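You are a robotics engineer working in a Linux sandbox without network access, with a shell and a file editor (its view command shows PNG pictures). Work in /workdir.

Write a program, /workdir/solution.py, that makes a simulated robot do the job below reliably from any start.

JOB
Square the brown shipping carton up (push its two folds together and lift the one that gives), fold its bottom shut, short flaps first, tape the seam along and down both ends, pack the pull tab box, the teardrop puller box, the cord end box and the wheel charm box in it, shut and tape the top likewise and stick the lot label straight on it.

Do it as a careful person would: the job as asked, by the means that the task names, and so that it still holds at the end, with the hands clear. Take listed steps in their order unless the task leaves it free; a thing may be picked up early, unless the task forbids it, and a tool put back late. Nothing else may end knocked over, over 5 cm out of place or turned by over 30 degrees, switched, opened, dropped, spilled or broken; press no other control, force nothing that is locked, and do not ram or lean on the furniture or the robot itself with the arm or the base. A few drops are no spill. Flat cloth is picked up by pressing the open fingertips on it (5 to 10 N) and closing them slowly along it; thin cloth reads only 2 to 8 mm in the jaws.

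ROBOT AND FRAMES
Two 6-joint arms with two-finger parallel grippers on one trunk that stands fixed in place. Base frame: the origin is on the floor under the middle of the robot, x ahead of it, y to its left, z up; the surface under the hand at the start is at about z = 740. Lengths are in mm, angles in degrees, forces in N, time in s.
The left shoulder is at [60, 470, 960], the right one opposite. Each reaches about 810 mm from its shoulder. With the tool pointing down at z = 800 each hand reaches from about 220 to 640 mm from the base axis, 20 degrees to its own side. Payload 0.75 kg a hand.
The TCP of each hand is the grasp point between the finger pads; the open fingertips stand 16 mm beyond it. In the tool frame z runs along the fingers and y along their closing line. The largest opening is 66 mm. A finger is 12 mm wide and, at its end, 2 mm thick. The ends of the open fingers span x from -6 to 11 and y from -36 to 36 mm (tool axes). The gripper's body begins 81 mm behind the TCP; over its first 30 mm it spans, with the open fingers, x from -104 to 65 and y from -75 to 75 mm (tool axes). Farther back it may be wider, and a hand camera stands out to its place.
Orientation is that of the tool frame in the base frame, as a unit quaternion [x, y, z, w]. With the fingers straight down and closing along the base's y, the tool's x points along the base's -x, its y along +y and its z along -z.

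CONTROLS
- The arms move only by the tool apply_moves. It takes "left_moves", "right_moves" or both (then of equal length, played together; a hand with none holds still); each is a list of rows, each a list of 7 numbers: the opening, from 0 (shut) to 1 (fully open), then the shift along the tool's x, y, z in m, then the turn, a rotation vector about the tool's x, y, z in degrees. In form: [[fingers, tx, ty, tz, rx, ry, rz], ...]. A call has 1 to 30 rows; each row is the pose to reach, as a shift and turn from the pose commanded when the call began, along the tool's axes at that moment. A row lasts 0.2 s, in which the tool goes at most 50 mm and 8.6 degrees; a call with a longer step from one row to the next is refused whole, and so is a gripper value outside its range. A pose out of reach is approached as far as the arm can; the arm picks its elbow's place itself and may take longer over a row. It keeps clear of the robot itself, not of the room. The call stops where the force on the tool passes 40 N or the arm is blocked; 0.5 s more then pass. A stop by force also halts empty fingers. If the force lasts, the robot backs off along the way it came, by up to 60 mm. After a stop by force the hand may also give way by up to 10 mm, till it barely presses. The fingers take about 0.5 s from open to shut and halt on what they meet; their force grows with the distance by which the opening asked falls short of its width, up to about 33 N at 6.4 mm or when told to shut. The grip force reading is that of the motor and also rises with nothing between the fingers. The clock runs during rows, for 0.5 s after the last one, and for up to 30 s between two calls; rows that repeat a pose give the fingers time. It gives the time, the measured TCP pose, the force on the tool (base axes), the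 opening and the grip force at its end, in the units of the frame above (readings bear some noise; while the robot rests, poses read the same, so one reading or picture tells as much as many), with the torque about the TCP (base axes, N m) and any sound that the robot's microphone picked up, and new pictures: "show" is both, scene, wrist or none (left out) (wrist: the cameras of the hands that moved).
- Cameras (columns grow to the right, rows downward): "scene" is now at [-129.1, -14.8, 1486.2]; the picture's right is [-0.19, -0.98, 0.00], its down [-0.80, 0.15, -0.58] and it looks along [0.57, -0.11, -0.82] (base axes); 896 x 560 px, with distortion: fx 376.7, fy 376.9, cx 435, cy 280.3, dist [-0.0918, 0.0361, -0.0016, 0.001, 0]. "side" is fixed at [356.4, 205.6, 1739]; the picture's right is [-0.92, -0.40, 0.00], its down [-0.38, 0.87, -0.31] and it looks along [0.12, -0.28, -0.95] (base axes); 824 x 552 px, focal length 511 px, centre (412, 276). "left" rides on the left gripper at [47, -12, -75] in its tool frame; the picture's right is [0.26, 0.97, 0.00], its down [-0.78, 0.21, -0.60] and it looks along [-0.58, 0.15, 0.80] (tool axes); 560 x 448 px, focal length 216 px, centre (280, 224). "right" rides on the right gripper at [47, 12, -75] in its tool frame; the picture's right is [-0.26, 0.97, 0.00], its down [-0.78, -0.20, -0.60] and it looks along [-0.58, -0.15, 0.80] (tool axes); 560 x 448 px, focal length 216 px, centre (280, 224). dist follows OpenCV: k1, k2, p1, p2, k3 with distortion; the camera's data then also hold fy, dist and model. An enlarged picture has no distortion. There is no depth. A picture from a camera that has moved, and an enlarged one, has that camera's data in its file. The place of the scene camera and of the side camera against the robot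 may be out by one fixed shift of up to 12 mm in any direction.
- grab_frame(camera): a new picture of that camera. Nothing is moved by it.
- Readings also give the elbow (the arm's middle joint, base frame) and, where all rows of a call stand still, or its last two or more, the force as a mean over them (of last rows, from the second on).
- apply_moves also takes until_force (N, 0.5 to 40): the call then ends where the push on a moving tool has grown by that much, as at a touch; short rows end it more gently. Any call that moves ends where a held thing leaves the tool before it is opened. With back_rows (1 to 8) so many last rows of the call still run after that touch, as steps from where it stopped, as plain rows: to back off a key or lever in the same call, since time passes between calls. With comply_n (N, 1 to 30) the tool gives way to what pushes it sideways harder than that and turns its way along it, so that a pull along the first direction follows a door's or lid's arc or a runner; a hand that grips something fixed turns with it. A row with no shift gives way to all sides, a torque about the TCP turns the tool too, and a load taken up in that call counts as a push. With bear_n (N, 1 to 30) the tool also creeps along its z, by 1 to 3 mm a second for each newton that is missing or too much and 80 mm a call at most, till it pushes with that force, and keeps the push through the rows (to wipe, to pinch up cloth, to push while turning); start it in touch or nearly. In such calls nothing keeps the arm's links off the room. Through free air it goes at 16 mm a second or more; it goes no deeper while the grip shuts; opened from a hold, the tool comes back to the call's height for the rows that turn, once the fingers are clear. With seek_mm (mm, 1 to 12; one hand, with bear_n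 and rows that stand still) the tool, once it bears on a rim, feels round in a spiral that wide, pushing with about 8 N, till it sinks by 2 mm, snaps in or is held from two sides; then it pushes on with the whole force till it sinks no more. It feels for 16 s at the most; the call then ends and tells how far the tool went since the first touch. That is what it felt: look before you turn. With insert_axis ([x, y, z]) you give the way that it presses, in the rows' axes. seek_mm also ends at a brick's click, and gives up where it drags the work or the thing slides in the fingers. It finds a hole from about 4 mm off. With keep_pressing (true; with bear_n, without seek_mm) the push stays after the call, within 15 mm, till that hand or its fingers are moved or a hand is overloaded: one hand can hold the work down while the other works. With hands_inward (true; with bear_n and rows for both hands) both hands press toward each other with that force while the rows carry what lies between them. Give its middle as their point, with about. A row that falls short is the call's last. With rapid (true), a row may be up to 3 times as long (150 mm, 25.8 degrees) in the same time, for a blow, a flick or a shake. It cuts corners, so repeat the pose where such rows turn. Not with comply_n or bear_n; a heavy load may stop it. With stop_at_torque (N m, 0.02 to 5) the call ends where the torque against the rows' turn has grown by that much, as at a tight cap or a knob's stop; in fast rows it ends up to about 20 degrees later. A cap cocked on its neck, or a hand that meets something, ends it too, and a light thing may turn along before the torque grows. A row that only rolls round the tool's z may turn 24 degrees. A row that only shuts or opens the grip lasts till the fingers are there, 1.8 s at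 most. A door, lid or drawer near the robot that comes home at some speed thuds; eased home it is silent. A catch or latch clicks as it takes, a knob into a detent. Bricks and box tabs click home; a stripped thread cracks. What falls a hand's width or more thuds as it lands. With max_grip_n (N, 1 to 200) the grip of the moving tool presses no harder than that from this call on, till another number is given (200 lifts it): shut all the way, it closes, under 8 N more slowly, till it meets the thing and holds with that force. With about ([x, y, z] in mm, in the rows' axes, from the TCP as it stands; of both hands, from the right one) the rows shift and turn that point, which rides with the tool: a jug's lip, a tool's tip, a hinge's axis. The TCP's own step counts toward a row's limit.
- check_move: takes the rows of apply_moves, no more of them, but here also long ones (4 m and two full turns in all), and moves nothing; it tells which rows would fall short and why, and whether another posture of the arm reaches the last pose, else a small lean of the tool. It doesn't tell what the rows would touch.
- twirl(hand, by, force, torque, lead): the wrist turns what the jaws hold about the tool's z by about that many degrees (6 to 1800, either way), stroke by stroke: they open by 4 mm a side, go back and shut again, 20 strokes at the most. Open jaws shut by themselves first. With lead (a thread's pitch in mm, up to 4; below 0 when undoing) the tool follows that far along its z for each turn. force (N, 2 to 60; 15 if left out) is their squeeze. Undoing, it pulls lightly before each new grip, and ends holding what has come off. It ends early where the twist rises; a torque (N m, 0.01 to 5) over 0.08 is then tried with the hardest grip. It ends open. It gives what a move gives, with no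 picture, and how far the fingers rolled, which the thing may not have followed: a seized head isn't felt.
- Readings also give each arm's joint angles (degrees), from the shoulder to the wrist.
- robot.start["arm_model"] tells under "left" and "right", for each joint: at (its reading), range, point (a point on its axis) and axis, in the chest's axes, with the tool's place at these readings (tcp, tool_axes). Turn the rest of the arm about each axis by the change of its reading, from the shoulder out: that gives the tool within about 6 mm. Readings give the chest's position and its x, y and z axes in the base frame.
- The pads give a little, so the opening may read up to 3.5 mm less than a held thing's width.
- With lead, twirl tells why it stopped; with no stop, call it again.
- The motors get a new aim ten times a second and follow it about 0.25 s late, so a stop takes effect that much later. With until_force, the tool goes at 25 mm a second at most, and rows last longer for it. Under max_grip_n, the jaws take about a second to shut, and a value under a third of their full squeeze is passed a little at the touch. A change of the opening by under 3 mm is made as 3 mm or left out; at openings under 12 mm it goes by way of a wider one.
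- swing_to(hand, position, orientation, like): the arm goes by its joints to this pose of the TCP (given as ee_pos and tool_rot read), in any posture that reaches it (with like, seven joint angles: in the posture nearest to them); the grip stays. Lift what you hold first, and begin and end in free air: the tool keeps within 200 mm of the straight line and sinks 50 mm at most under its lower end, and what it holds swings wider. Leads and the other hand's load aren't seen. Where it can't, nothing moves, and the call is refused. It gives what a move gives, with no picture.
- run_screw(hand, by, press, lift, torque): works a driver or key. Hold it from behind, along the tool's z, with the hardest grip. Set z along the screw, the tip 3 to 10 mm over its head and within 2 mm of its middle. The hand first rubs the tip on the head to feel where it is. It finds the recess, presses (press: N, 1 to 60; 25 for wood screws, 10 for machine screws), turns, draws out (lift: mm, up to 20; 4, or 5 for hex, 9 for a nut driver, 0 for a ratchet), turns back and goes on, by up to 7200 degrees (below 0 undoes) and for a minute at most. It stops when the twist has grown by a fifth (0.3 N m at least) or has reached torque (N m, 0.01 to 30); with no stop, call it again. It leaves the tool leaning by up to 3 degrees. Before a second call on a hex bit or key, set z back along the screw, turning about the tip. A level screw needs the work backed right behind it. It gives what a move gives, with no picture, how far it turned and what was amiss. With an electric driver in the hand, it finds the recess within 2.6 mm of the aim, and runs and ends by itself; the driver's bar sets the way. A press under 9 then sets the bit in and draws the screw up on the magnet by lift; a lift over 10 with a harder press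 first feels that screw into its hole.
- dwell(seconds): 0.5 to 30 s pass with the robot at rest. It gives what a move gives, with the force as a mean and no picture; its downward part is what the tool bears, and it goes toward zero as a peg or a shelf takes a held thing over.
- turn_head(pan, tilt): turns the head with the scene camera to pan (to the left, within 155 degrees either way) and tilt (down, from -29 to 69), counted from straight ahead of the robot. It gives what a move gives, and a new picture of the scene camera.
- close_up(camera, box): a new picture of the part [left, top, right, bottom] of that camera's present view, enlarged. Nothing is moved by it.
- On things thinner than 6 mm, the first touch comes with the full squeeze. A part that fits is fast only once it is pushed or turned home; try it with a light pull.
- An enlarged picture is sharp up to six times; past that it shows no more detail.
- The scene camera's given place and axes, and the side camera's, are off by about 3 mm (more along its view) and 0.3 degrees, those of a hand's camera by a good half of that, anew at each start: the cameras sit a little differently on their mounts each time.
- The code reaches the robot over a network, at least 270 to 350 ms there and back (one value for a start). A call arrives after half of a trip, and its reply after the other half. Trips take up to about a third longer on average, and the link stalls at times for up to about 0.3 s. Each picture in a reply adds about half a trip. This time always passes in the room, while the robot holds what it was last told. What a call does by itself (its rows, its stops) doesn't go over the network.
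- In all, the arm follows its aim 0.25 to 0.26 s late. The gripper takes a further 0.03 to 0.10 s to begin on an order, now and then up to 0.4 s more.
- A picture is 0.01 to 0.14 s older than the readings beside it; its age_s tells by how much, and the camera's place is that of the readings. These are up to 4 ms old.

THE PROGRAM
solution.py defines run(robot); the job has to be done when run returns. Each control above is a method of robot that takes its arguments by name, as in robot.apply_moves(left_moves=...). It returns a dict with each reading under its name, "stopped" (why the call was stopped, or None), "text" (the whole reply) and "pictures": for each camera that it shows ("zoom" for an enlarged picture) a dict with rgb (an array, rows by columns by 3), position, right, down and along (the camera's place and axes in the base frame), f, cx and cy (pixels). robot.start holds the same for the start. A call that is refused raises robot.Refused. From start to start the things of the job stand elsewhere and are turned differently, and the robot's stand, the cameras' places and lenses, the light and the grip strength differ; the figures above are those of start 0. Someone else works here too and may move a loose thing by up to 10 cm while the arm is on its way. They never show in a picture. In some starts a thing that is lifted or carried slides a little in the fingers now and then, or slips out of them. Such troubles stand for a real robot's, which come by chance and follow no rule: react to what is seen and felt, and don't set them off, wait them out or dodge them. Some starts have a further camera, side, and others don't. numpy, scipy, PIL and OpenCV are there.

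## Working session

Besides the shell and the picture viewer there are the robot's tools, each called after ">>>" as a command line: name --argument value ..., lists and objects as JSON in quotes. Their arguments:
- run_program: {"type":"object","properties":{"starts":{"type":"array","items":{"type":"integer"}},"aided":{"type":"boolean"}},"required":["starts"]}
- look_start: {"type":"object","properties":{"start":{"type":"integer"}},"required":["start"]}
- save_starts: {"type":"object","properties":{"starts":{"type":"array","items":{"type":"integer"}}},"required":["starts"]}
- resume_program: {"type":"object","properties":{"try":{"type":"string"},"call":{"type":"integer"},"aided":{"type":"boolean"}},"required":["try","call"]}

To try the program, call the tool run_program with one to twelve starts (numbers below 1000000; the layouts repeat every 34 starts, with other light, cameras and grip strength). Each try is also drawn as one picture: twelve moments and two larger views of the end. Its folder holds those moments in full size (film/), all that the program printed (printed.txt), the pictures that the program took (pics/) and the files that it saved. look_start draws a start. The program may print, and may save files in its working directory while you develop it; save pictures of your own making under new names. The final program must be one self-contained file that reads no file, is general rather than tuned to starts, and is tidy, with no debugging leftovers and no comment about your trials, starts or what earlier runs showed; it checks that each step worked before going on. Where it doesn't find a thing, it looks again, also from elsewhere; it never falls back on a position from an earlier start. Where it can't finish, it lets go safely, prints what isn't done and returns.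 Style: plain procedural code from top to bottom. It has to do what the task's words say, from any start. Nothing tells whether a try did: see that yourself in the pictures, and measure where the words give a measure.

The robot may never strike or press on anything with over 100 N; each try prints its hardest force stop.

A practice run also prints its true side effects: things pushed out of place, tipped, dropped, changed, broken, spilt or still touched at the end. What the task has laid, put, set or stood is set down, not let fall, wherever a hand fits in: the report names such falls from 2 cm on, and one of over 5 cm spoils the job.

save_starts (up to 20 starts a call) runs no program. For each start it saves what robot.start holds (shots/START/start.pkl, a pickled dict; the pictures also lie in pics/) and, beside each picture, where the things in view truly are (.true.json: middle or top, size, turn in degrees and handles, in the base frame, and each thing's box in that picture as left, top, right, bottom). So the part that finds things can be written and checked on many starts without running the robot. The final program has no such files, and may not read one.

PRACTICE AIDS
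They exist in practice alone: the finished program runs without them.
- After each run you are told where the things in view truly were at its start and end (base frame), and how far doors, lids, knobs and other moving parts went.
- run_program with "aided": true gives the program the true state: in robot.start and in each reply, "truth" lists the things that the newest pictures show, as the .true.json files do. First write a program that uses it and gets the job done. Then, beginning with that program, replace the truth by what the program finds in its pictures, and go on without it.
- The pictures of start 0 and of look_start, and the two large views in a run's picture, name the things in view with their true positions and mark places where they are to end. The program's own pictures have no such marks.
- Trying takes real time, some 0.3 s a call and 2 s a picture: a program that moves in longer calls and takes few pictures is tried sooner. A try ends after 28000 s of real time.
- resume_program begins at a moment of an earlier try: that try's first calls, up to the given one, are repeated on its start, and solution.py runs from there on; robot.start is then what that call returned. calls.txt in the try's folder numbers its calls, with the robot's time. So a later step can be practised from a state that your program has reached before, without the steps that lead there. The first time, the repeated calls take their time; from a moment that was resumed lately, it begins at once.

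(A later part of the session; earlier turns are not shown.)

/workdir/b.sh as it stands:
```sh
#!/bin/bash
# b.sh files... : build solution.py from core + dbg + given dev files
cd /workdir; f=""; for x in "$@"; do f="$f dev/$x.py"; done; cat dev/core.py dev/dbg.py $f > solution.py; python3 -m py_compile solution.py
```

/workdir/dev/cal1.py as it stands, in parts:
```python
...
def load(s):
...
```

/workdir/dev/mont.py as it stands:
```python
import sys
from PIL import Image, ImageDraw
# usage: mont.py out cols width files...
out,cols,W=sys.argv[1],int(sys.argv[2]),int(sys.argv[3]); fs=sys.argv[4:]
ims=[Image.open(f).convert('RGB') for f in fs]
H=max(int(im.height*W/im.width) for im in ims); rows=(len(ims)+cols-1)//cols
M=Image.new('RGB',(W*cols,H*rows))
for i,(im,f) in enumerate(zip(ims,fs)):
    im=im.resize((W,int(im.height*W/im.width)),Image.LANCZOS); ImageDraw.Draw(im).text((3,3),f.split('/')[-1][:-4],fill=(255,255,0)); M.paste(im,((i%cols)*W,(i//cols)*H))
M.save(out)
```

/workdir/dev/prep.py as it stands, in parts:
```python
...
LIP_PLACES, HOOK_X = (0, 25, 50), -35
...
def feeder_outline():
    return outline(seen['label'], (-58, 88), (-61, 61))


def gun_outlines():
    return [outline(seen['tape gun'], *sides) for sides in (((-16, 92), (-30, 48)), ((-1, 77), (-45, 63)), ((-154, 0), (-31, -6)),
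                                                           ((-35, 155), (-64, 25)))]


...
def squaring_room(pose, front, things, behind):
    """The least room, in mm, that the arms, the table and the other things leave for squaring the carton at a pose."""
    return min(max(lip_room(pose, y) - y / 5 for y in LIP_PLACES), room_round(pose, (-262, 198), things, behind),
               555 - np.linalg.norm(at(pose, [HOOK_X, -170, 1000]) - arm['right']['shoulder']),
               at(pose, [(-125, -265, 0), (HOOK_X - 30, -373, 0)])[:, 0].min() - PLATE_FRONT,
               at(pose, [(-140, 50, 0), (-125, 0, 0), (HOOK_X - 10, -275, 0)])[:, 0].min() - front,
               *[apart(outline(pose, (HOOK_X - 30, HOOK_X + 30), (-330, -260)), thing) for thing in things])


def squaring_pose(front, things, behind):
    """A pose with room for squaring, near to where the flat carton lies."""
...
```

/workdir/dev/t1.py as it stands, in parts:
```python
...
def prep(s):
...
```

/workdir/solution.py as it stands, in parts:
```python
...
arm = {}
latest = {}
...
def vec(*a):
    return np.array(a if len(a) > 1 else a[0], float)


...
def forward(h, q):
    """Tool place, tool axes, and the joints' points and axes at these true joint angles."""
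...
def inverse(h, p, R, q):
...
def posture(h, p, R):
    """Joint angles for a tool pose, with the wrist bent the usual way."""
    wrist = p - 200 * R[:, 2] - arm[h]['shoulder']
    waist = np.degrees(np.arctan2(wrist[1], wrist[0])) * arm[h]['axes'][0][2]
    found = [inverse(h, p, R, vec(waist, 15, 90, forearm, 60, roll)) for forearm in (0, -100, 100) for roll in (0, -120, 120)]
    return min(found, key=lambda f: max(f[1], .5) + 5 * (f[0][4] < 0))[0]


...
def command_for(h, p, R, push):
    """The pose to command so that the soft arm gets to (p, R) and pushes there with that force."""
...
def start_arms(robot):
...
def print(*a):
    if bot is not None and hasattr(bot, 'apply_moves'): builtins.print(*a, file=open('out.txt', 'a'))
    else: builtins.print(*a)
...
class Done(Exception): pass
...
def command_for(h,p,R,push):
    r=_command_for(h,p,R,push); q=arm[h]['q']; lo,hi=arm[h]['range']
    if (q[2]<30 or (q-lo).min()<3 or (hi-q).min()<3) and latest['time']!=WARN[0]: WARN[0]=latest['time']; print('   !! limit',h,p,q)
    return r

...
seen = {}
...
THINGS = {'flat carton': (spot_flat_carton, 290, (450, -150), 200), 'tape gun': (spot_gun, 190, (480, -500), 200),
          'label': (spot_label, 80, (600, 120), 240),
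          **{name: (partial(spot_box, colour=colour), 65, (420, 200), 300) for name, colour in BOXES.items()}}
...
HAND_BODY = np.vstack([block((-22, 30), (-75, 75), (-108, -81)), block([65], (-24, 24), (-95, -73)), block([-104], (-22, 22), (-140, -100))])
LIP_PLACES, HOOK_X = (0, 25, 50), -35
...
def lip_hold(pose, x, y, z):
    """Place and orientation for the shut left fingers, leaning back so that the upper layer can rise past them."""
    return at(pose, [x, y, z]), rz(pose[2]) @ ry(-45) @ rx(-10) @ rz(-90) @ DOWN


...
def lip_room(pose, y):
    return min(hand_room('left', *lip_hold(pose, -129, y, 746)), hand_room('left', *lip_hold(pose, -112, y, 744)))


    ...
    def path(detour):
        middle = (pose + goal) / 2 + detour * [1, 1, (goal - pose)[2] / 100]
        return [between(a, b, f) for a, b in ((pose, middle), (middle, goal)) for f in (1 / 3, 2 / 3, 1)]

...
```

```bash
cd /workdir; for s in 0 9 18; do echo "=== $s"; grep -v -e 'hover' -e lifted -e above runs/066_start$s/out.txt | cut -c1-210 | tail -32; done
```

```text
=== 0
[8] search flat carton None
[60] calibrated [ 522.2 -172.4   -3.8    5.8   -4.     2.2   -0.1    0.2    0.1    0.8    0.3   -0.5    0.5   -0.1   -0.    -1.8   -0.5   -0.5    6.2    1.4    1.1    0.9    4.4   -3.     0.8   -0.6    0.5    0
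    0.     0.     1.3    0.1    0.    -3.9   -1.1   -0.2   -5.2   -1.4    0.4] [0.5 0.9 0.8 1.2 0.4 1.1 0.5 1.4 0.7 2.2 0.7 0.8 0.7 0.7 0.5]
[71] search tape gun None
[71] search label None
[71] search pull tab box None
[71] search teardrop puller box None
[71] search cord end box None
[71] search wheel charm box None
[71] goal [ 465. -155.  -27.] [ 522.2 -172.4   -3.8] [285. 439.]
[83] -- park
park_box: the wheel charm box was not gripped
[110] search wheel charm box [565.2 236.6  15. ]
[157] parked teard [ 2. -2.  1.]
[196] parked pull  [ 1. -1.  1.]
[231] parked cord  [-1. -3.  0.]
[242] -- square
[260] dragged true ([473.0, -157.0, 742.0], -27.0, 0) wall 2.0 goal [ 465. -155.  -27.] L [-2.9  0.1 -0.1] R [1.  1.  1.2]
[274] dragged true ([462.0, -149.0, 742.0], -27.0, 0) wall 2.0 goal [ 465. -155.  -27.] L [-3.3  0.1 -0.2] R [-0.2 -0.6  2.6]
[287] dragged true ([464.0, -148.0, 742.0], -26.0, 0) wall 2.0 goal [ 465. -155.  -27.] L [-3.5  0.  -0.4] R [ 0.7 -1.7  0.8]
[300] dragged true ([466.0, -149.0, 742.0], -28.0, 0) wall 2.0 goal [ 465. -155.  -27.] L [-3.6  0.2 -0.4] R [ 0.3 -0.2  0.8]
   >> left hand out of reach, approached as far as the arm can: row 1 (row 1: the arm would meet the robot's body; short by 4.0 mm and 0.0 degrees)
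square_carton: a pose was out of reach
   >> left hand out of reach, approached as far as the arm can: row 1 (row 1: the arm would meet the robot's body; short by 3.0 mm and 0.0 degrees)
square_carton: a pose was out of reach
   >> left hand out of reach, approached as far as the arm can: row 1 (row 1: the arm would meet the robot's body; short by 4.0 mm and 0.0 degrees)
square_carton: a pose was out of reach
TROUBLE a pose was out of reach ['run:1680', 'job:1642', 'attempt:346', 'square_carton:1552', 'hold_lip:1524', 'feel:316', 'move:281', 'send:250']
=== 9
[9] search flat carton None
[60] calibrated [412.  -77.9  18.1   0.6   3.2  -1.2   0.2  -0.1  -0.1   1.7  -0.1  -2.8   0.1  -0.    0.    0.6   0.2  -0.   -0.5  -1.8  -3.4  -2.6   1.4   1.1   2.3   0.6   2.3   0.1   0.2   0.   -1.   -0.3  
   3.5   0.6   1.3   2.2  -3.8  -1.9] [0.7 0.8 0.5 0.8 0.4 1.1 0.3 0.6 0.3 1.3 0.4 0.4 0.4 0.6 0.4]
[70] search tape gun None
[70] search label None
[70] search pull tab box None
[70] search teardrop puller box None
[70] search cord end box None
[70] search wheel charm box None
[70] goal [455.  -55.  -31.5] [412.  -77.9  18.1] [237. 520.]
[81] -- park
[122] parked pull  [ 4. -4.  0.]
[164] parked cord  [  2. -14.  -1.]
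[174] -- square
[194] dragged true ([447.0, -48.0, 742.0], -27.0, 0) wall 2.0 goal [455.  -55.  -31.5] L [-2.1 -0.1 -0.7] R [ 1.3 -0.2  1.3]
[207] dragged true ([455.0, -53.0, 742.0], -31.0, 0) wall 2.0 goal [455.  -55.  -31.5] L [-2.6 -0.1 -0.8] R [1.3 0.2 1.8]
   >> stopped in row 1 (left hand): the force on the tool passed its limit at 40 N (the readings are from after the stop); the commanded pose is now the measured one
square_carton: stopped in row 1 (left hand): the force on the tool passed its limit at 40 N (the readings are from after the stop); the commanded pose is now the measured one
[249] lip in 0 3.7
[252] lip 741.0 6.5 3.3
   >> stopped in row 6 (right hand): the force on the tool passed its limit at 47 N (the readings are from after the stop); the commanded pose is now the measured one
square_carton: stopped in row 6 (right hand): the force on the tool passed its limit at 47 N (the readings are from after the stop); the commanded pose is now the measured one
[284] dragged true ([465.0, -60.0, 742.0], -32.0, 0) wall 2.0 goal [455.  -55.  -31.5] L [-0.3 -1.2  5.8] R [-0.   1.4  1.6]
[297] dragged true ([460.0, -59.0, 742.0], -32.0, 0) wall 2.0 goal [455.  -55.  -31.5] L [-0.1 -1.6  8.4] R [-0.3  1.4  1.1]
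[317] lip in 0 3.7
[319] lip 741.3 6.5 2.8
   >> stopped in row 6 (right hand): the force on the tool passed its limit at 44 N (the readings are from after the stop); the commanded pose is now the measured one
square_carton: stopped in row 6 (right hand): the force on the tool passed its limit at 44 N (the readings are from after the stop); the commanded pose is now the measured one
TROUBLE stopped in row 6 (right hand): the force on the tool passed its limit at 44 N (the readings are from after the stop); the commanded pose is now the measured one ['run:1680', 'job:1642', 'attempt:346', '
=== 18
[8] search flat carton None
[56] calibrated [ 420.2 -206.6    6.    -2.3    2.2   -2.1   -0.2    0.4    0.1   -1.1    1.     3.     0.2   -0.1    0.     0.3   -0.1   -0.4   -0.     2.    -4.     1.6    2.5   -4.     2.9    0.2    2.    -0
    0.2   -0.    -0.6   -0.3    0.2    3.5    1.4   -2.1    0.3   -4.2   -2.9] [0.5 0.6 0.3 0.8 0.6 0.5 0.5 0.9 0.6 0.7 0.5 0.7 0.7 0.6 0.3]
[67] search tape gun None
[67] search label None
[67] search pull tab box None
[67] search teardrop puller box None
[67] search cord end box None
[67] search wheel charm box None
[67] goal [ 445.  -235.   -31.5] [ 420.2 -206.6    6. ] [234. 391.]
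[77] -- park
park_box: the wheel charm box was not gripped
[100] search wheel charm box [437.3 233.2 166.5]
[148] parked wheel [-5. -3.  0.]
[188] parked teard [-4.  0.  0.]
[198] search cord end box None
[216] search cord end box None
[235] search cord end box None
[253] search cord end box None
park_box: the cord end box does not stay in its place
[275] search cord end box None
[294] search cord end box None
[312] search cord end box None
[331] search cord end box None
park_box: the cord end box does not stay in its place
[353] search cord end box None
[372] search cord end box None
[390] search cord end box None
[410] search cord end box None
park_box: the cord end box does not stay in its place
```

```bash
cd /workdir && for s in 6 15 29; do echo "=== $s"; grep -v -e 'hover' -e lifted -e above -e search -e '^  *[-0-9]' -e calibr runs/066_start$s/out.txt | cut -c1-230 | tail -42; done
```

```text
=== 6
[66] goal [ 435.  -245.   -29.2] [ 366.9 -239.9    0.1] [219. 343.]
[77] -- park
[116] parked teard [-3.  5.  1.]
[156] parked wheel [-2.  4.  0.]
[195] parked pull  [-3.  7.  0.]
[236] parked cord  [-5. -5. -1.]
[248] -- square
[263] dragged true ([412.0, -236.0, 742.0], -12.0, 0) wall 2.0 goal [ 435.  -245.   -29.2] L [-3.5 -1.   1.2] R [-0.9  0.9  0.1]
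[285] dragged true ([439.0, -245.0, 742.0], -29.0, 0) wall 2.0 goal [ 435.  -245.   -29.2] L [-3.9 -1.   1. ] R [0.6 1.2 2.9]
[311] lip in 25 3.6
[313] lip 744.0 6.5 3.1
[330] 40 true ([446.0, -245.0, 743.0], -30.0, 1) wall 40.0 goal None L [2.2 0.9 0.2] R [0.7 1.1 1.1]
[330] carton01 [ 444.9 -245.6  -31.4   41.3] share 0.63
[340] top true ([454.0, -239.0, 742.0], -28.0, 0) wall 135.0 goal None L [7.6 3.5 0.2] R [ 4.9 -0.3  7.2]
[346] rest true ([454.0, -238.0, 742.0], -28.0, 0) wall 83.0 goal None L [7.5 3.6 0.4] R [ 0.2 -0.3  1.1]
[346] carton02 [ 451.9 -234.9  -27.1   83. ] share 0.46
[356] top true ([461.0, -233.0, 742.0], -26.0, 0) wall 135.0 goal None L [12.4  6.5  0.2] R [ 5.6 -0.9  9.2]
[362] rest true ([461.0, -232.0, 742.0], -26.0, 0) wall 89.5 goal None L [12.3  6.6  0.3] R [-0.8  0.4  0.4]
[362] carton03 [ 460.4 -227.8  -25.8   86.3] share 0.50
[377] -- stand
[377] carton04 [ 460.  -228.3  -25.2   86.5] share 0.46
[385] carton05 [ 456.3 -236.   -25.    89.1] share 0.45
stand_carton_up: the carton was moved
[389] carton06 [ 456.1 -235.9  -25.    88.9] share 0.49
[393] carton07 [ 455.4 -237.3  -25.3   90.1] share 0.43
[417] carton08 [387.  -47.8  -1.4] share 0.45
located   t=417 d [  4.5   4.7 861.1] yaw 1.3 tilt 0 rw=88 | L [1.6 0.  2.7] R [-0.6  0.2  2.1] 
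[421] -- shortb
creased   t=435 d [  2.4   9.7 861.2] yaw -2.3 tilt 0 lw=92 rbf=14 rw=92 | L [1.4 0.8 2.7] R [ 2.2 -0.7  2.6] 
pushed    t=450 d [ -7.3   5.4 861.2] yaw -1.0 tilt 0 lw=91 rbf=96 rw=91 | L [-0.4 -0.2  0.5] R [-3.4 -5.1 -6.2] 
   >> stopped in row 14 (right hand): the held thing left the tool; the commanded pose is now the measured one
straddled t=464 d [ -3.7   3.4 861.1] yaw 3.5 tilt 0 fbf=-2 lw=88 rbf=12 rw=88 | L [0.1 0.8 5.3] R [-1.   8.1 22.6] 
left pushed t=472 d [ 10.8  -3.3 861.2] yaw -0.1 tilt 0 lbf=88 lw=87 rbf=37 rw=87 | L [-0.8 -0.5  2.4] R [2.5 1.5 2.1] 
shorts    t=475 d [ 10.6  -3.5 861.2] yaw -0.3 tilt 0 lbf=88 lw=87 rbf=31 rw=87 | L [-0.8 -0.5  2.3] R [-1.3  0.7  3.2] 
[478] -- longb
near 48   t=488 d [ 13.5  31.7 860. ] yaw 7.3 tilt 1 btf=15 fbf=4 lbf=89 lw=87 rbf=31 rw=87 | L [ 4.8 19.1 -0.1] R [-5.3  3.9 16. ] 
   >> stopped in row 10 (right hand): the force on the tool passed its limit at 40 N (the readings are from after the stop); the commanded pose is now the measured one
TROUBLE stopped in row 10 (right hand): the force on the tool passed its limit at 40 N (the readings are from after the stop); the commanded pose is now the measured one ['run:1680', 'job:1659', 'fold_long_flaps:1023', 'go:285', '
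=== 15
[66] goal [ 495. -130.    0.] [ 504.4 -137.8    1.1] [330. 493.]
[76] -- park
[115] parked teard [-1.  1.  0.]
[156] parked pull  [0. 5. 0.]
[213] parked cord  [-6. -3.  1.]
[224] -- square
[240] dragged true ([505.0, -137.0, 742.0], -1.0, 0) wall 2.0 goal [ 495. -130.    0.] L [-2.3 -0.4 -1.4] R [-0.4  0.2  1.1]
[252] dragged true ([505.0, -136.0, 742.0], -1.0, 0) wall 2.0 goal [ 495. -130.    0.] L [-2.6 -0.4 -1.2] R [-2.3  2.2  1.7]
[264] dragged true ([504.0, -135.0, 742.0], -1.0, 0) wall 2.0 goal [ 495. -130.    0.] L [-2.7 -0.3 -1.1] R [1.5 1.  1.2]
[276] dragged true ([503.0, -135.0, 742.0], -1.0, 0) wall 2.0 goal [ 495. -130.    0.] L [-2.8 -0.3 -1. ] R [-0.3  2.2  0.5]
[299] lip in 50 7.9
[302] lip 741.8 6.5 2.8
[316] 40 true ([512.0, -138.0, 742.0], 0.0, 0) wall 38.9 goal None L [ 1.4 -1.7  0.6] R [ 3.4 -4.4  1.1]
[316] carton01 [ 510.9 -141.     0.6   37.7] share 0.64
[326] top true ([515.0, -133.0, 742.0], 2.0, 0) wall 135.0 goal None L [ 3.2 -0.7  0.6] R [3.4 0.9 6.4]
[332] rest true ([515.0, -133.0, 742.0], 2.0, 0) wall 80.8 goal None L [ 3.1 -0.6  0.7] R [-0.7 -0.9  0.5]
[332] carton02 [ 512.5 -134.3    0.5   82.7] share 0.56
[341] top true ([518.0, -129.0, 742.0], 3.0, 0) wall 135.0 goal None L [4.6 0.7 0.4] R [5.  0.4 9.3]
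[347] rest true ([518.0, -128.0, 742.0], 3.0, 0) wall 88.6 goal None L [4.6 0.6 0.5] R [-0.9 -0.8  0.3]
[347] carton03 [ 514.7 -129.8    2.4   90.4] share 0.61
[360] -- stand
[360] carton04 [ 513.6 -130.4    3.    90.4] share 0.61
[367] carton05 [ 513.4 -130.6    3.1   90.3] share 0.55
[390] carton06 [407.8 -41.9   0.7] share 0.35
located   t=390 d [ -1.    2.6 859.1] yaw -1.2 tilt 1 rw=86 | L [-0.4  0.7  3.7] R [ 1.2 -0.4  2.6] 
[393] -- shortb
creased   t=407 d [  5.5  -5.1 861.2] yaw 0.8 tilt 0 lw=88 rbf=14 rw=88 | L [-0.1  0.8  3.3] R [1.3 1.2 0.3] 
pushed    t=422 d [ -5.4  -7.5 861.2] yaw 1.7 tilt 0 lw=87 rbf=99 rw=87 | L [-0.9  0.3  0.5] R [-3.5 -3.7 -7.7] 
straddled t=431 d [-11.2   3.5 861.1] yaw 1.2 tilt 0 btf=6 lw=87 rbf=92 rw=87 | L [-0.1  0.1  3.2] R [ 1.6  9.3 25. ] 
left pushed t=439 d [  8.2  -0.8 861.2] yaw 1.9 tilt 0 lbf=89 lw=87 rbf=111 rw=87 | L [ 1.8 -1.9  0.3] R [8.7 0.2 2.9] 
shorts    t=442 d [  8.   -1.  861.2] yaw 1.7 tilt 0 lbf=89 lw=88 rbf=62 rw=88 | L [ 1.9 -1.8  0. ] R [0.1 0.5 1. ] 
[445] -- longb
near 48   t=455 d [  8.3  28.4 860. ] yaw 7.3 tilt 1 btf=15 fbf=11 lbf=89 lw=87 rbf=63 rw=87 | L [ 5.8 12.  -1.4] R [-0.9  3.5 17.3] 
   >> stopped in row 9 (right hand): the force on the tool passed its limit at 40 N (the readings are from after the stop); the commanded pose is now the measured one
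TROUBLE stopped in row 9 (right hand): the force on the tool passed its limit at 40 N (the readings are from after the stop); the commanded pose is now the measured one ['run:1680', 'job:1659', 'fold_long_flaps:1023', 'go:285', 'm
=== 29
[66] goal [510.  -55.   -2.2] [512.7 -32.4  -1.8] [288. 520.]
[75] -- park
[116] parked teard [-2.  1.  0.]
[166] parked cord  [-1.  0.  0.]
[202] parked pull  [1. 1. 0.]
[212] -- square
[228] dragged true ([510.0, -54.0, 742.0], -2.0, 0) wall 2.0 goal [510.  -55.   -2.2] L [-3.3  0.5 -1.3] R [ 3.2 -0.2  1.6]
[250] lip in 0 4.4
[252] lip 743.7 6.5 2.9
[266] 40 true ([516.0, -53.0, 742.0], -2.0, 0) wall 38.8 goal None L [ 1.9 -1.8  0.1] R [ 3.9 -4.   1.7]
[266] carton01 [519.4 -50.3  -4.4  40.3] share 0.48
[275] top true ([518.0, -49.0, 742.0], -1.0, 0) wall 135.0 goal None L [ 4.2  0.  -0.2] R [ 1.9 -0.3  8.2]
[281] rest true ([518.0, -49.0, 742.0], -1.0, 0) wall 81.6 goal None L [ 4.3  0.2 -0.1] R [ 0.2 -1.2  0.5]
[281] carton02 [519.4 -46.   -2.4  81.6] share 0.61
[290] top true ([520.0, -46.0, 742.0], -1.0, 0) wall 135.0 goal None L [5.9 1.8 0. ] R [ 2.3 -0.1  8.5]
[296] rest true ([520.0, -46.0, 742.0], -1.0, 0) wall 88.9 goal None L [5.8 1.9 0.1] R [-0.4  0.9  0.2]
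[296] carton03 [519.5 -45.9  -0.7  88.9] share 0.56
[309] -- stand
[309] carton04 [519.2 -40.7  -0.5  86.5] share 0.64
[317] carton05 [519.1 -46.7  -0.6  88.8] share 0.65
[337] carton06 [391.4 -44.3  -1.1] share 0.38
located   t=337 d [ -3.4  -1.8 861.2] yaw -0.6 tilt 0 rw=86 | L [0.3 3.7 2.7] R [-0.3 -0.3  1.1] 
[340] -- shortb
creased   t=354 d [ -1.8  -5.  861.2] yaw -0.4 tilt 0 lw=89 rbf=14 rw=89 | L [-1.1  3.6  2.8] R [1.7 1.6 1.8] 
pushed    t=369 d [ -4.9  -7.4 861.2] yaw 0.4 tilt 0 lw=89 rbf=100 rw=89 | L [-0.6 -0.1  0.4] R [-2.4 -4.3 -7.2] 
straddled t=378 d [ -2.1  -8.1 864.6] yaw 1.8 tilt 2 lw=88 rbf=148 rw=88 | L [0.1 1.5 2.5] R [3.2 1.1 5.3] 
left pushed t=384 d [  6.5  -6.  861.2] yaw -0.1 tilt 0 lbf=88 lw=87 rbf=113 rw=87 | L [-2.7 -1.3  2.7] R [6.7 1.  3. ] 
shorts    t=388 d [  6.3  -6.2 861.2] yaw -0.3 tilt 0 lbf=89 lw=87 rbf=86 rw=87 | L [-2.4 -1.   1.9] R [ 0.3 -0.1  1.2] 
[390] -- longb
near 48   t=400 d [  6.   -1.2 861.2] yaw 0.6 tilt 0 btf=3 fbf=45 lbf=89 lw=87 rbf=86 rw=87 | L [-1.3  2.8  1.5] R [-0.2  0.1  2.3] 
near      t=408 d [  7.4  -2.  861.2] yaw 1.7 tilt 0 fbf=34 lbf=86 lw=89 rbf=84 rw=89 | L [ 1.1 -1.1  2.1] R [-2.4  0.2  0.4] 
far       t=424 d [  8.7  -0.7 861.1] yaw -0.5 tilt 0 bbf=70 btf=2 fbf=32 lbf=88 lw=89 rbf=89 rw=89 | L [ 2.2 -1.9  3. ] R [0.  0.7 2.3] 
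out       t=432 d [  8.8  -0.8 861.2] yaw -0.7 tilt 0 bbf=66 fbf=61 lbf=88 lw=89 rbf=89 rw=89 | L [-0.4 -4.8 -2.4] R [ 0.4 -0.1  0.1] 
shut      t=435 d [ 11.    0.  862.3] yaw -1.3 tilt 1 bbf=90 fbf=90 lbf=90 lw=88 rbf=90 rw=88 | L [ 2.9 -1.9 -0.5] R [0.2 0.3 1.2] 
[437] -- gunb
[452] gun07 [-0.7  0.7 -3.2 -0.   2.7  0.5] share 0.64
[452]   gun true roller [-180.5  -37.6    8.9] rot [-1.3  1.7  0.4] seen [-179.   -33.    10.4]
[458] -- tapeb
[458] carton08 [299.7 -77.2  -0.1] share 0.14
TROUBLE the carton does not look as it should ['run:1680', 'job:1663', 'tape_seam:1102', 'locate:951', 'see_carton:850']
```

```bash
cd /workdir && python3 dev/mont.py v/a.png 3 520 runs/066_start29/carton08.png runs/066_start29/carton06.png runs/066_start15/carton06.png runs/066_start6/carton04.png runs/066_start6/carton05.png runs/066_start29/gun07.png
```

```text
(no output)
```

View /workdir/v/a.png

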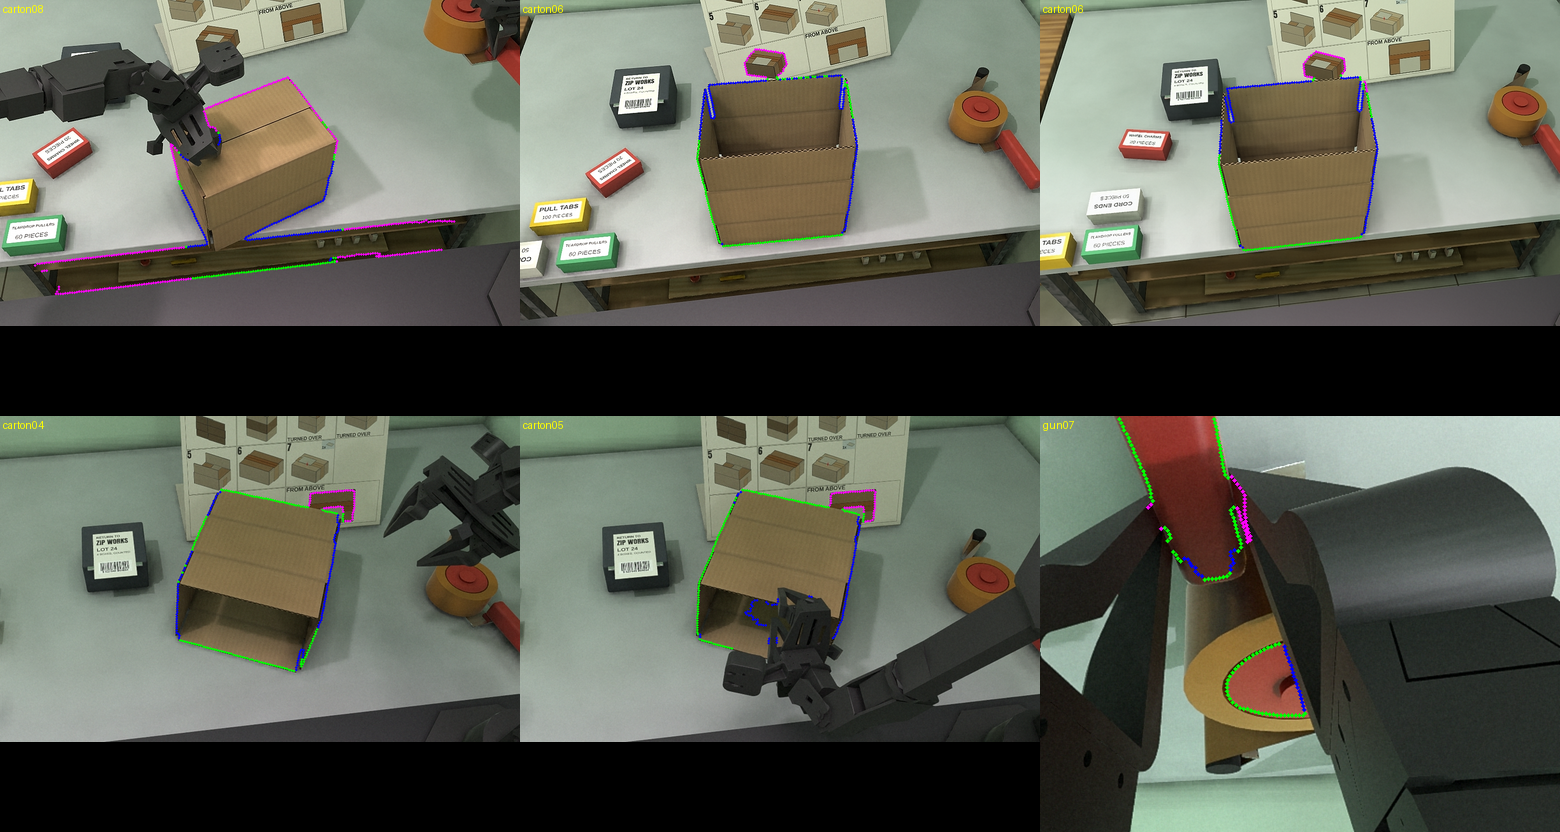

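```bash
cd /workdir && grep -n -i -e 'force' -e 'reach' runs/066_start9/calls.txt | head -5; sed -n '150,160p' runs/066_start9/calls.txt | cut -c1-200; cat dev/sweep.py; cat > dev/t9.py <<'E'
import sys,pickle,numpy as np
G={'__name__':'sol'}; exec(compile(open('/workdir/solution.py').read(),'solution.py','exec'),G); globals().update({k:v for k,v in G.items() if k not in('print','__name__')})
sys.path.insert(0,'/workdir/dev'); from sweep import cloud
class B: pass
for n,pose in ((0,(466,-149,-28)),(9,(453,-54,-31)),(6,(437,-245,-29)),(15,(500,-136,0)),(29,(509,-54,-2))):
    b=B(); b.start=pickle.load(open(f'/workdir/shots/{n}/start.pkl','rb')); start_arms(b)
    print(n,arm['left']['shoulder'],[round(lip_room(pose,y)) for y in LIP_PLACES])
    y=max(LIP_PLACES, key=lambda y: min(lip_room(pose, y), 3) - y / 100)
    p,R=lip_hold(pose,-129,y+15,742); p=p-R@vec(6,2,16); q=posture('left',p,R); st=forward('left',q)
    print('  y',y,'q',q,'wrist',st[2][4],'elbow',st[2][2]); print('  body',((HAND_BODY)@R.T+p)[[0,1,2,3,4,5,6,7,8,9,10,11,12,13,14,15]][:,[0,2]].round().tolist())
E
python3 dev/t9.py
```

```text
150 250.5 s apply_moves
151 251.6 s apply_moves
152 252.9 s apply_moves
153 253.2 s close_up
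154 255.4 s apply_moves
155 256.9 s apply_moves
156 257.9 s apply_moves
157 259.0 s apply_moves
158 260.1 s apply_moves
159 261.2 s apply_moves
160 263.1 s apply_moves
"""hand point cloud (tool frame)"""
import numpy as np
def _b(xs,ys,zs,d=8):
    g=lambda a:np.linspace(a[0],a[1],int(abs(a[1]-a[0])/d)+2)
    P=np.array([(x,y,z) for x in g(xs) for y in g(ys) for z in g(zs)]); return P
def cloud(g=1):
    P=[_b((-22,30),(-75,75),(-108,-81)),_b((45,65),(-15,15),(-95,-73)),_b((-104,0),(-22,22),(-140,-100)),_b((-30,30),(-30,30),(-200,-108),15)]
    for z in np.arange(16,-82,-6):
        f=np.clip((16-z)/74,0,1); t=2+min(16-z,60)*.36
        for s in(1,-1): P.append(_b((-3-25*f,8+20*f),(s*33*g,s*(33*g+t)),(z,z)))
    return np.vstack(P)
0 [ 60.1 470.  960. ] [9, 21, 33]
  y 0 q [ 68.1  50.5  84.7 -84.1  18.5  22.4] wrist [239.4  24.1 891.6] elbow [ 160.6  220.  1104.7]
  body [[229.0, 777.0], [243.0, 759.0], [323.0, 883.0], [337.0, 865.0], [259.0, 771.0], [273.0, 752.0], [352.0, 877.0], [367.0, 858.0], [317.0, 794.0], [329.0, 778.0], [347.0, 828.0], [359.0, 812.0], [198.0, 847.0], [220.0, 819.0], [226.0, 878.0], [247.0, 850.0]]
9 [ 60. 470. 960.] [6, 13, 25]
  y 0 q [  62.6   39.4  111.6 -140.1   19.8   74.1] wrist [235.8 130.7 891.6] elbow [ 168.8  259.9 1153.9]
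  body [[223.0, 777.0], [237.0, 759.0], [314.0, 883.0], [328.0, 865.0], [255.0, 771.0], [269.0, 752.0], [346.0, 877.0], [360.0, 858.0], [314.0, 794.0], [325.0, 778.0], [343.0, 828.0], [354.0, 812.0], [189.0, 847.0], [209.0, 819.0], [216.0, 878.0], [236.0, 850.0]]
6 [ 59.8 470.  960. ] [-13, 4, 6]
  y 25 q [ 72.2  60.6  62.5 -55.4  25.2  -6.2] wrist [225.4 -46.1 891.7] elbow [ 148.6  193.3 1055.4]
  body [[214.0, 777.0], [229.0, 759.0], [307.0, 883.0], [321.0, 865.0], [245.0, 771.0], [259.0, 752.0], [338.0, 877.0], [352.0, 858.0], [304.0, 794.0], [315.0, 778.0], [333.0, 828.0], [345.0, 812.0], [183.0, 847.0], [204.0, 819.0], [210.0, 878.0], [231.0, 850.0]]
15 [ 60.  470.1 959.9] [-29, -6, 18]
  y 50 q [ 72.7  59.   65.9 -59.8  45.3  19.1] wrist [218.6 -39.5 891.6] elbow [ 145.5  195.3 1063.4]
  body [[227.0, 777.0], [246.0, 759.0], [333.0, 883.0], [352.0, 865.0], [233.0, 771.0], [252.0, 752.0], [339.0, 877.0], [358.0, 858.0], [283.0, 794.0], [298.0, 778.0], [317.0, 828.0], [332.0, 812.0], [232.0, 847.0], [260.0, 819.0], [263.0, 878.0], [291.0, 850.0]]
29 [ 60.  470.1 959.8] [53, 54, 54]
  y 0 q [ 70.1  52.9  79.3 -68.1  38.8  26.4] wrist [229.3   2.3 891.5] elbow [ 153.7  211.2 1093.1]
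  body [[236.0, 777.0], [255.0, 759.0], [342.0, 883.0], [361.0, 865.0], [244.0, 771.0], [263.0, 752.0], [350.0, 877.0], [369.0, 858.0], [295.0, 794.0], [310.0, 778.0], [329.0, 828.0], [344.0, 812.0], [239.0, 847.0], [266.0, 819.0], [270.0, 878.0], [297.0, 850.0]]
```

```bash
cd /workdir && cat > dev/t9.py <<'E'
import sys,pickle,json,zlib,base64,numpy as np
G={'__name__':'sol'}; exec(compile(open('/workdir/solution.py').read(),'solution.py','exec'),G); globals().update({k:v for k,v in G.items() if k not in('print','__name__')})
for n,pose,y in ((0,(464,-149,-28),0),(9,(453,-54,-31),0),(6,(437,-245,-29),25)):
    L=[l for l in open(f'/workdir/runs/066_start{n}/marks.txt') if l.split()[0]=='square'][-1]
    st=pickle.loads(zlib.decompress(base64.b64decode(json.loads(L.split(' ',1)[1])['blob']))); arm.update(st['arm']); latest['time']=0
    p,R=lip_hold(pose,-129,y+15,738); p=p-R@vec(6,2,16); arm['left']['q']=q=posture('left',p,R)
    pc,Rc=command_for('left',p,R,np.zeros(3)); qc=inverse('left',pc,Rc,q)[0]
    print(n,arm['left']['offset'],arm['left']['shift'],q,qc,forward('left',qc)[2][4]); print('  body',((HAND_BODY)@Rc.T+pc)[[0,1,12,13,14,15]][:,[0,2]].round().tolist())
print(arm['left']['range'])
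E
python3 dev/t9.py; python3 dev/mont.py v/a.png 3 520 runs/066_start9/film/0[6-9]*.png runs/066_start9/film/1[01]*.png; ls runs/066_start9/film
```

```text
0 [-1.8 -0.5 -0.5  6.2  1.4  1.1] [ 0.9  4.4 -3. ] [ 68.3  51.   84.8 -85.5  18.7  24.1] [ 70.2  49.3  84.2 -88.8  17.7  20.1] [223.8  14.8 903.7]
  body [[218.0, 789.0], [231.0, 771.0], [173.0, 855.0], [193.0, 828.0], [196.0, 888.0], [216.0, 861.0]]
9 [ 0.6  0.2 -0.  -0.5 -1.8 -3.4] [-2.6  1.4  1.1] [  62.6   40.1  111.4 -140.9   20.2   75. ] [  61.6   38.4  110.9 -140.8   22.2   78.5] [243.7 130.3 900.2]
  body [[236.0, 789.0], [251.0, 772.0], [205.0, 864.0], [228.0, 838.0], [233.0, 897.0], [255.0, 871.0]]
6 [-0.5 -0.4 -0.1  1.6  0.6 -0.8] [-3.1  4.3 -2.8] [ 72.2  61.1  62.3 -56.   25.   -5.6] [ 72.4  59.8  60.2 -55.3  25.3  -7.5] [226.2 -53.2 909.5]
  body [[218.0, 796.0], [232.0, 779.0], [183.0, 868.0], [204.0, 841.0], [209.0, 900.0], [230.0, 874.0]]
[[-175. -104.    2. -175. -105. -175.]
 [ 175.   70.  178.  175.  126.  175.]]
00_0s.png
01_23s.png
02_49s.png
03_81s.png
04_99s.png
05_114s.png
06_139s.png
07_164s.png
08_195s.png
09_233s.png
10_284s.png
11_335s.png
```

View /workdir/v/a.png

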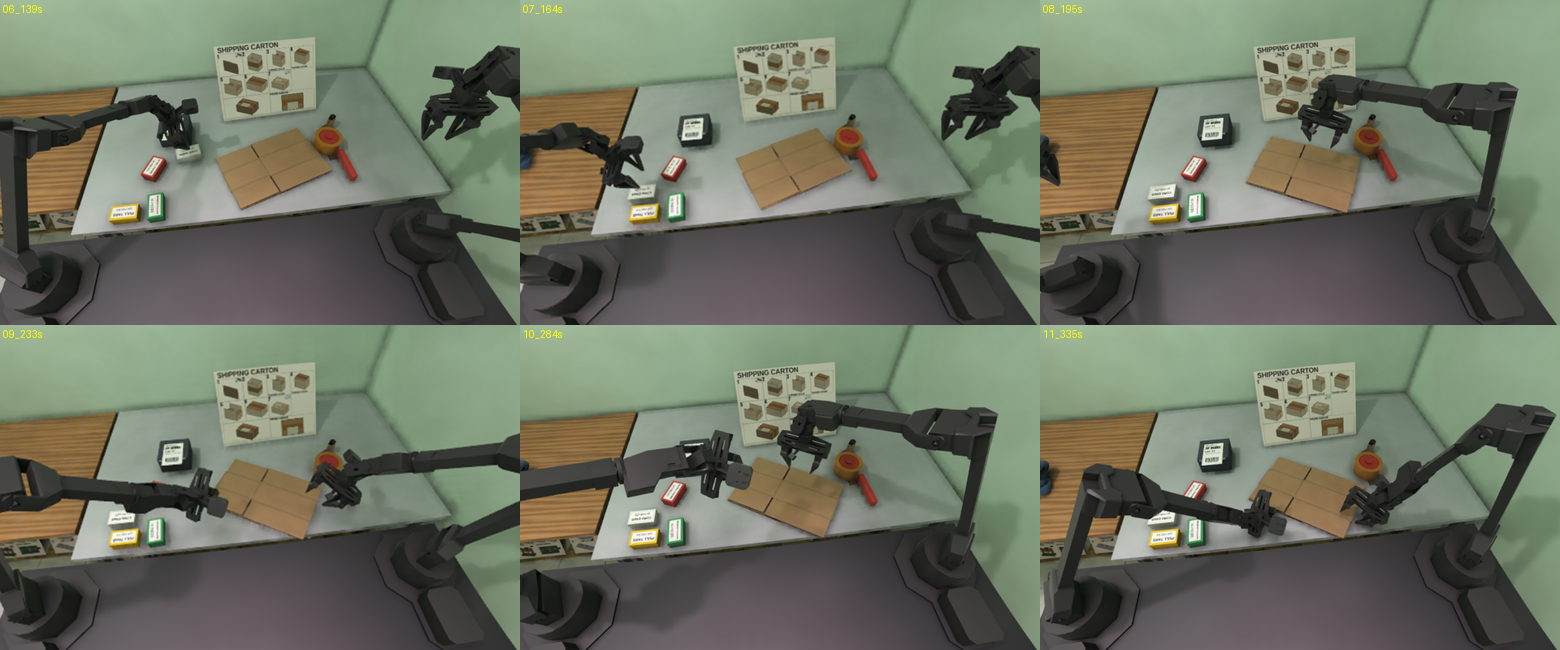

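```bash
cd /workdir && ls runs/066_start18/pics | tail -12; f=$(ls runs/066_start18/pics/*.png | tail -6); python3 dev/mont.py v/a.png 6 260 $f
```

```text
251_zoom.json
251_zoom.png
252_zoom.json
252_zoom.png
256_zoom.json
256_zoom.png
257_zoom.json
257_zoom.png
260_zoom.json
260_zoom.png
261_zoom.json
261_zoom.png
```

View /workdir/v/a.png

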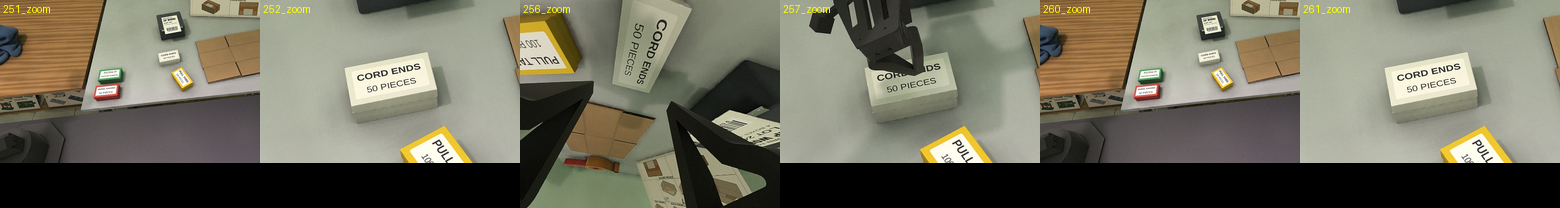

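```bash
cd /workdir && for s in 0 6 15 29 9; do echo "=== $s"; sed -n '/-- park/,/-- square/p' runs/066_start$s/out.txt | cut -c1-120 | grep -v -e above; done | head -70; cat runs/066_start6/printed.txt | head
```

```text
=== 0
[83] -- park
[92] hover wheel [-6.1 -3.9  0.5] [ 0.2 -2.7  1. ]
park_box: the wheel charm box was not gripped
[110] search wheel charm box [565.2 236.6  15. ]
[127] hover teard [-4.5 -4.5  0. ] [-0.1 -3.6  1. ]
[140] lifted teard in hand [ 11.2   2.  -11.8] tilt 0 w 51.8
[157] parked teard [ 2. -2.  1.]
[168] hover pull  [-3.1 -3.8  0. ] [-0.5 -4.2  0.5]
[181] lifted pull  in hand [ 10.    2.  -12.8] tilt 0 w 51.8
[196] parked pull  [ 1. -1.  1.]
[206] hover cord  [-5.6 -3.9  0.5] [-2.1 -3.   0.5]
[216] lifted cord  in hand [ 3.   2.9 -9.2] tilt 1 w 51.1
[231] parked cord  [-1. -3.  0.]
[242] -- square
=== 6
[77] -- park
[87] hover teard [-3.5 -2.1 -0.5] [-3.7  2.2  0. ]
[97] lifted teard in hand [10.  -0.  -3.8] tilt 13 w 54.5
[116] parked teard [-3.  5.  1.]
[128] hover wheel [-4.5 -1.9  0. ] [-2.8  2.   0.5]
[140] lifted wheel in hand [  2.7  -0.7 -12.8] tilt 0 w 51.9
[156] parked wheel [-2.  4.  0.]
[168] hover pull  [-3.4 -1.1 -0.5] [-4.4  2.2 -0.5]
[177] lifted pull  in hand [17.4  2.4 -5. ] tilt 12 w 54.5
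[195] parked pull  [-3.  7.  0.]
[206] hover cord  [-4.7 -0.7 -0.5] [-2.9  1.4 -1. ]
[218] lifted cord  in hand [ 1.4  2.5 -6.2] tilt 1 w 51.0
[236] parked cord  [-5. -5. -1.]
[248] -- square
=== 15
[76] -- park
[85] hover teard [-4.7 -1.3  0.5] [-4.6  1.3  0.5]
[97] lifted teard in hand [  7.7  -2.2 -11.6] tilt 0 w 51.9
[115] parked teard [-1.  1.  0.]
[128] hover pull  [-4.1 -1.2  0.5] [-4.8  1.1  0. ]
[137] lifted pull  in hand [  6.2  -4.8 -12.9] tilt 0 w 51.9
[156] parked pull  [0. 5. 0.]
[168] search cord end box None
[186] hover cord  [-6.6 -0.4  0.5] [-6.9 -5.   1.5]
[198] lifted cord  in hand [12.6  3.  -1.2] tilt 2 w 55.4
[213] parked cord  [-6. -3.  1.]
[215] search cord end box None
[224] -- square
=== 29
[75] -- park
[84] hover teard [-0.2  1.3  0. ] [-2.1  1.8  0.5]
[96] lifted teard in hand [ 10.3   3.2 -13.4] tilt 0 w 51.9
[116] parked teard [-2.  1.  0.]
[118] search wheel charm box None
[136] hover cord  [-2.2  1.3  0. ] [-1.3  3.8 -0.5]
[148] lifted cord  in hand [16.8 -2.5 -7.8] tilt 1 w 54.1
[166] parked cord  [-1.  0.  0.]
[177] hover pull  [-0.2  1.9  0. ] [-1.4  1.4  0. ]
[188] lifted pull  in hand [ 10.7   2.6 -12.7] tilt 1 w 51.9
[202] parked pull  [1. 1. 0.]
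[212] -- square
=== 9
[81] -- park
[92] hover pull  [-3.5 -1.6  0. ] [-0.2 -1.   0. ]
[105] lifted pull  in hand [11.7  0.7 -7.3] tilt 7 w 54.3
[122] parked pull  [ 4. -4.  0.]
[137] hover cord  [-4.2 -2.3  0.5] [ 0.4 -2.6  0.5]
[150] lifted cord  in hand [32.5 -1.4  1. ] tilt 4 w 51.1
[164] parked cord  [  2. -14.  -1.]
[174] -- square
```

```bash
cd /workdir
python3 - <<'E'
import re
p='/workdir/dev/prep.py'; s=open(p).read()
s=s.replace("(HOOK_X - 30, HOOK_X + 30), (-330, -260))","(HOOK_X - 25, HOOK_X + 25), (-360, -260))")
open(p,'w').write(s)
E
./b.sh vision find steps prep m2; cat > dev/t8.py <<'E'
import sys,pickle,numpy as np
G={'__name__':'sol'}; exec(compile(open('/workdir/solution.py').read(),'solution.py','exec'),G); globals().update({k:v for k,v in G.items() if k not in('print','__name__')})
class B: pass
b=B(); b.start=pickle.load(open('/workdir/shots/29/start.pkl','rb')); start_arms(b)
L=pickle.load(open('/workdir/dev/layouts.pkl','rb'))
for n in range(34):
    seen.update({k:v.copy() for k,v in L[n].items() if k in THINGS}); front=L[n]['edges'][0]; g0=seen['tape gun'].copy()
    behind=vec([(seen["label"][0]+45,y) for y in np.arange(-450,-140,20)+seen["label"][1]]); out=[]
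    for parked in (0,1):
        if parked:
            if g0[1]<-520: break
            seen['tape gun'][1]=-540
        things=gun_outlines()+[feeder_outline()]; g=squaring_pose(front,things,behind); out+=[g.round(),round(squaring_room(g,front,things,behind)),[round(lip_room(g,y)) for y in LIP_PLACES]]
    print(n,'gun',g0.round(),*out)
E
python3 dev/t8.py
```

```text
0 gun [ 473. -498.    6.] [ 470. -155.  -32.] 18 [17, 30, 43] [ 495. -170.  -11.] 16 [-16, 5, 27]
1 gun [ 500. -490.   20.] [470. -40.  11.] 16 [16, 11, 6] [480. -75.   9.] 15 [-4, 20, 18]
2 gun [ 442. -452.   15.] [ 435. -135.  -32.] -1 [2, 6, 8] [ 470. -170.  -14.] 9 [0, 14, 20]
3 gun [ 500. -491.   10.] [ 475. -105.   -4.] 18 [18, 20, 22] [ 475. -105.   -2.] 16 [17, 20, 21]
4 gun [ 428. -504.    6.] [ 460. -120.   -9.] 6 [6, 6, 8] [ 475. -105.   -7.] 16 [16, 19, 22]
5 gun [ 392. -587.   22.] [ 465. -145.   -4.] 1 [-10, 10, 12]
6 gun [ 398. -636.   10.] [ 430. -230.  -22.] -3 [-16, 2, 4]
7 gun [ 454. -499.   17.] [ 435. -150.  -25.] -1 [-2, 4, 6] [ 455. -165.  -16.] 4 [6, 6, 6]
8 gun [ 461. -634.    4.] [ 475. -195.  -16.] 13 [-18, 3, 23]
9 gun [ 469. -396.    4.] [460. -40.  -9.] 6 [6, 6, 8] [475. -75.   4.] 17 [17, 18, 16]
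10 gun [ 488. -553.    7.] [ 505. -160.   -9.] 15 [-18, 4, 25]
11 gun [ 496. -512.    0.] [ 470. -175.  -27.] 18 [12, 24, 35] [ 475. -180.  -25.] 19 [16, 26, 37]
12 gun [ 505. -544.  -10.] [ 475. -140.  -22.] 15 [14, 24, 33]
13 gun [ 500. -487.   10.] [ 475. -105.   -4.] 18 [18, 20, 22] [ 475. -105.   -2.] 16 [17, 20, 21]
14 gun [ 512. -536.    9.] [ 480. -150.   -7.] 17 [-10, 13, 27]
15 gun [ 546. -539.    4.] [ 495. -130.    0.] 15 [-22, 2, 25]
16 gun [ 490. -538.   10.] [ 480. -150.   -7.] 17 [-10, 13, 27]
17 gun [ 456. -485.    5.] [ 475. -115.  -11.] 14 [14, 19, 23] [ 475. -120.   -7.] 16 [16, 19, 22]
18 gun [ 437. -598.   20.] [ 440. -220.  -27.] 4 [4, 6, 6]
19 gun [ 444. -618.   22.] [ 455. -210.  -25.] 7 [3, 6, 17]
20 gun [ 447. -616.   11.] [ 470. -195.  -16.] 11 [-16, 5, 21]
21 gun [ 439. -640.    2.] [ 465. -185.  -22.] 13 [6, 14, 23]
22 gun [ 510. -507.   19.] [ 465. -140.  -25.] 15 [6, 16, 27] [ 480. -160.  -11.] 17 [-2, 20, 28]
23 gun [ 455. -566.   27.] [ 455. -195.  -25.] 7 [6, 6, 17]
24 gun [ 450. -491.    0.] [480. -85. -11.] 16 [19, 24, 28] [480. -85. -11.] 16 [19, 24, 28]
25 gun [ 436. -566.   -4.] [ 475. -180.  -16.] 15 [-3, 17, 26]
26 gun [ 505. -535.   10.] [ 480. -150.   -7.] 17 [-10, 13, 27]
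27 gun [ 471. -452.  -12.] [470. -80. -16.] 8 [8, 14, 21] [ 475. -115.   -4.] 16 [16, 20, 22]
28 gun [ 522. -530.   -2.] [ 475. -160.  -20.] 15 [13, 22, 31]
29 gun [ 496. -487.    7.] [505. -50.  -7.] 15 [46, 49, 52] [505. -60.  -2.] 19 [49, 50, 51]
30 gun [ 458. -539.   -6.] [ 480. -135.   -9.] 17 [13, 24, 28]
31 gun [ 447. -593.   11.] [ 455. -195.  -25.] 7 [6, 6, 17]
32 gun [ 449. -631.   22.] [ 445. -210.  -25.] 4 [4, 6, 7]
33 gun [ 482. -545.   16.] [ 490. -165.   -9.] 16 [-18, 4, 26]
```

```bash
cd /workdir && cat dev/rect.py; python3 - <<'E'
import sys,json,numpy as np,cv2
from PIL import Image
ims=[]
for n in (9,29,2,1):
    c=json.load(open(f'/workdir/shots/{n}/pics/000_scene.json')); im=np.array(Image.open(f'/workdir/shots/{n}/pics/000_scene.png').convert('RGB'))
    xs,ys=np.meshgrid(np.arange(950,150,-4),np.arange(700,-1000,-4),indexing='ij'); P=np.stack([xs,ys,0*xs+740],-1)-np.array(c['position'])
    z=P@c['along']; x=P@c['right']/z; y=P@c['down']/z
    if c.get('dist'): k1,k2,p1,p2,k3=c['dist']; r2=x*x+y*y; k=1+r2*(k1+r2*k2); x,y=x*k,y*k
    o=cv2.remap(im,(c['cx']+c['f']*x).astype('f4'),(c['cy']+c['f']*y).astype('f4'),1)
    for Y in (-600,-700,-800): o[::4,(700-Y)//4]=[255,0,0]
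    ims.append(o)
Image.fromarray(np.vstack([np.hstack(ims[:2]),np.hstack(ims[2:])])).save('v/a.png')
E
```

```text
import sys; sys.path.insert(0,'/workdir/dev')
from lib0 import *
def load(path):
    c={k:(np.array(v) if isinstance(v,list) else v) for k,v in json.load(open(path+'.json')).items()}
    c['rgb']=np.array(Image.open(path+'.png').convert('RGB')); return c
def rect(c,o,ex,ey,xr,yr,s=3,grid=20):
    xs=np.arange(xr[0],xr[1],1/s); ys=np.arange(yr[1],yr[0],-1/s)
    X,Y=np.meshgrid(xs,ys); P=A(o)+X.reshape(-1,1)*A(ex)+Y.reshape(-1,1)*A(ey)
    uv=proj(c,P).reshape(X.shape+(2,)).astype(np.float32)-0.5
    im=cv2.remap(c['rgb'],uv[...,0],uv[...,1],cv2.INTER_CUBIC)
    if grid:
        ov=im.copy()
        for x in range(int(np.ceil(xr[0]/grid)*grid),int(xr[1]),grid):
            u=int((x-xr[0])*s); cv2.line(ov,(u,0),(u,im.shape[0]),(0,255,255),1); cv2.putText(im,str(x),(u+1,10),0,.35,(255,255,0),1); cv2.putText(ov,str(x),(u+1,10),0,.35,(255,255,0),1)
        for y in range(int(np.ceil(yr[0]/grid)*grid),int(yr[1]),grid):
            v=int((yr[1]-y)*s); cv2.line(ov,(0,v),(im.shape[1],v),(0,255,255),1); cv2.putText(im,str(y),(0,v-1),0,.35,(255,255,0),1); cv2.putText(ov,str(y),(0,v-1),0,.35,(255,255,0),1)
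        im=cv2.addWeighted(im,.75,ov,.25,0)
    return im
```

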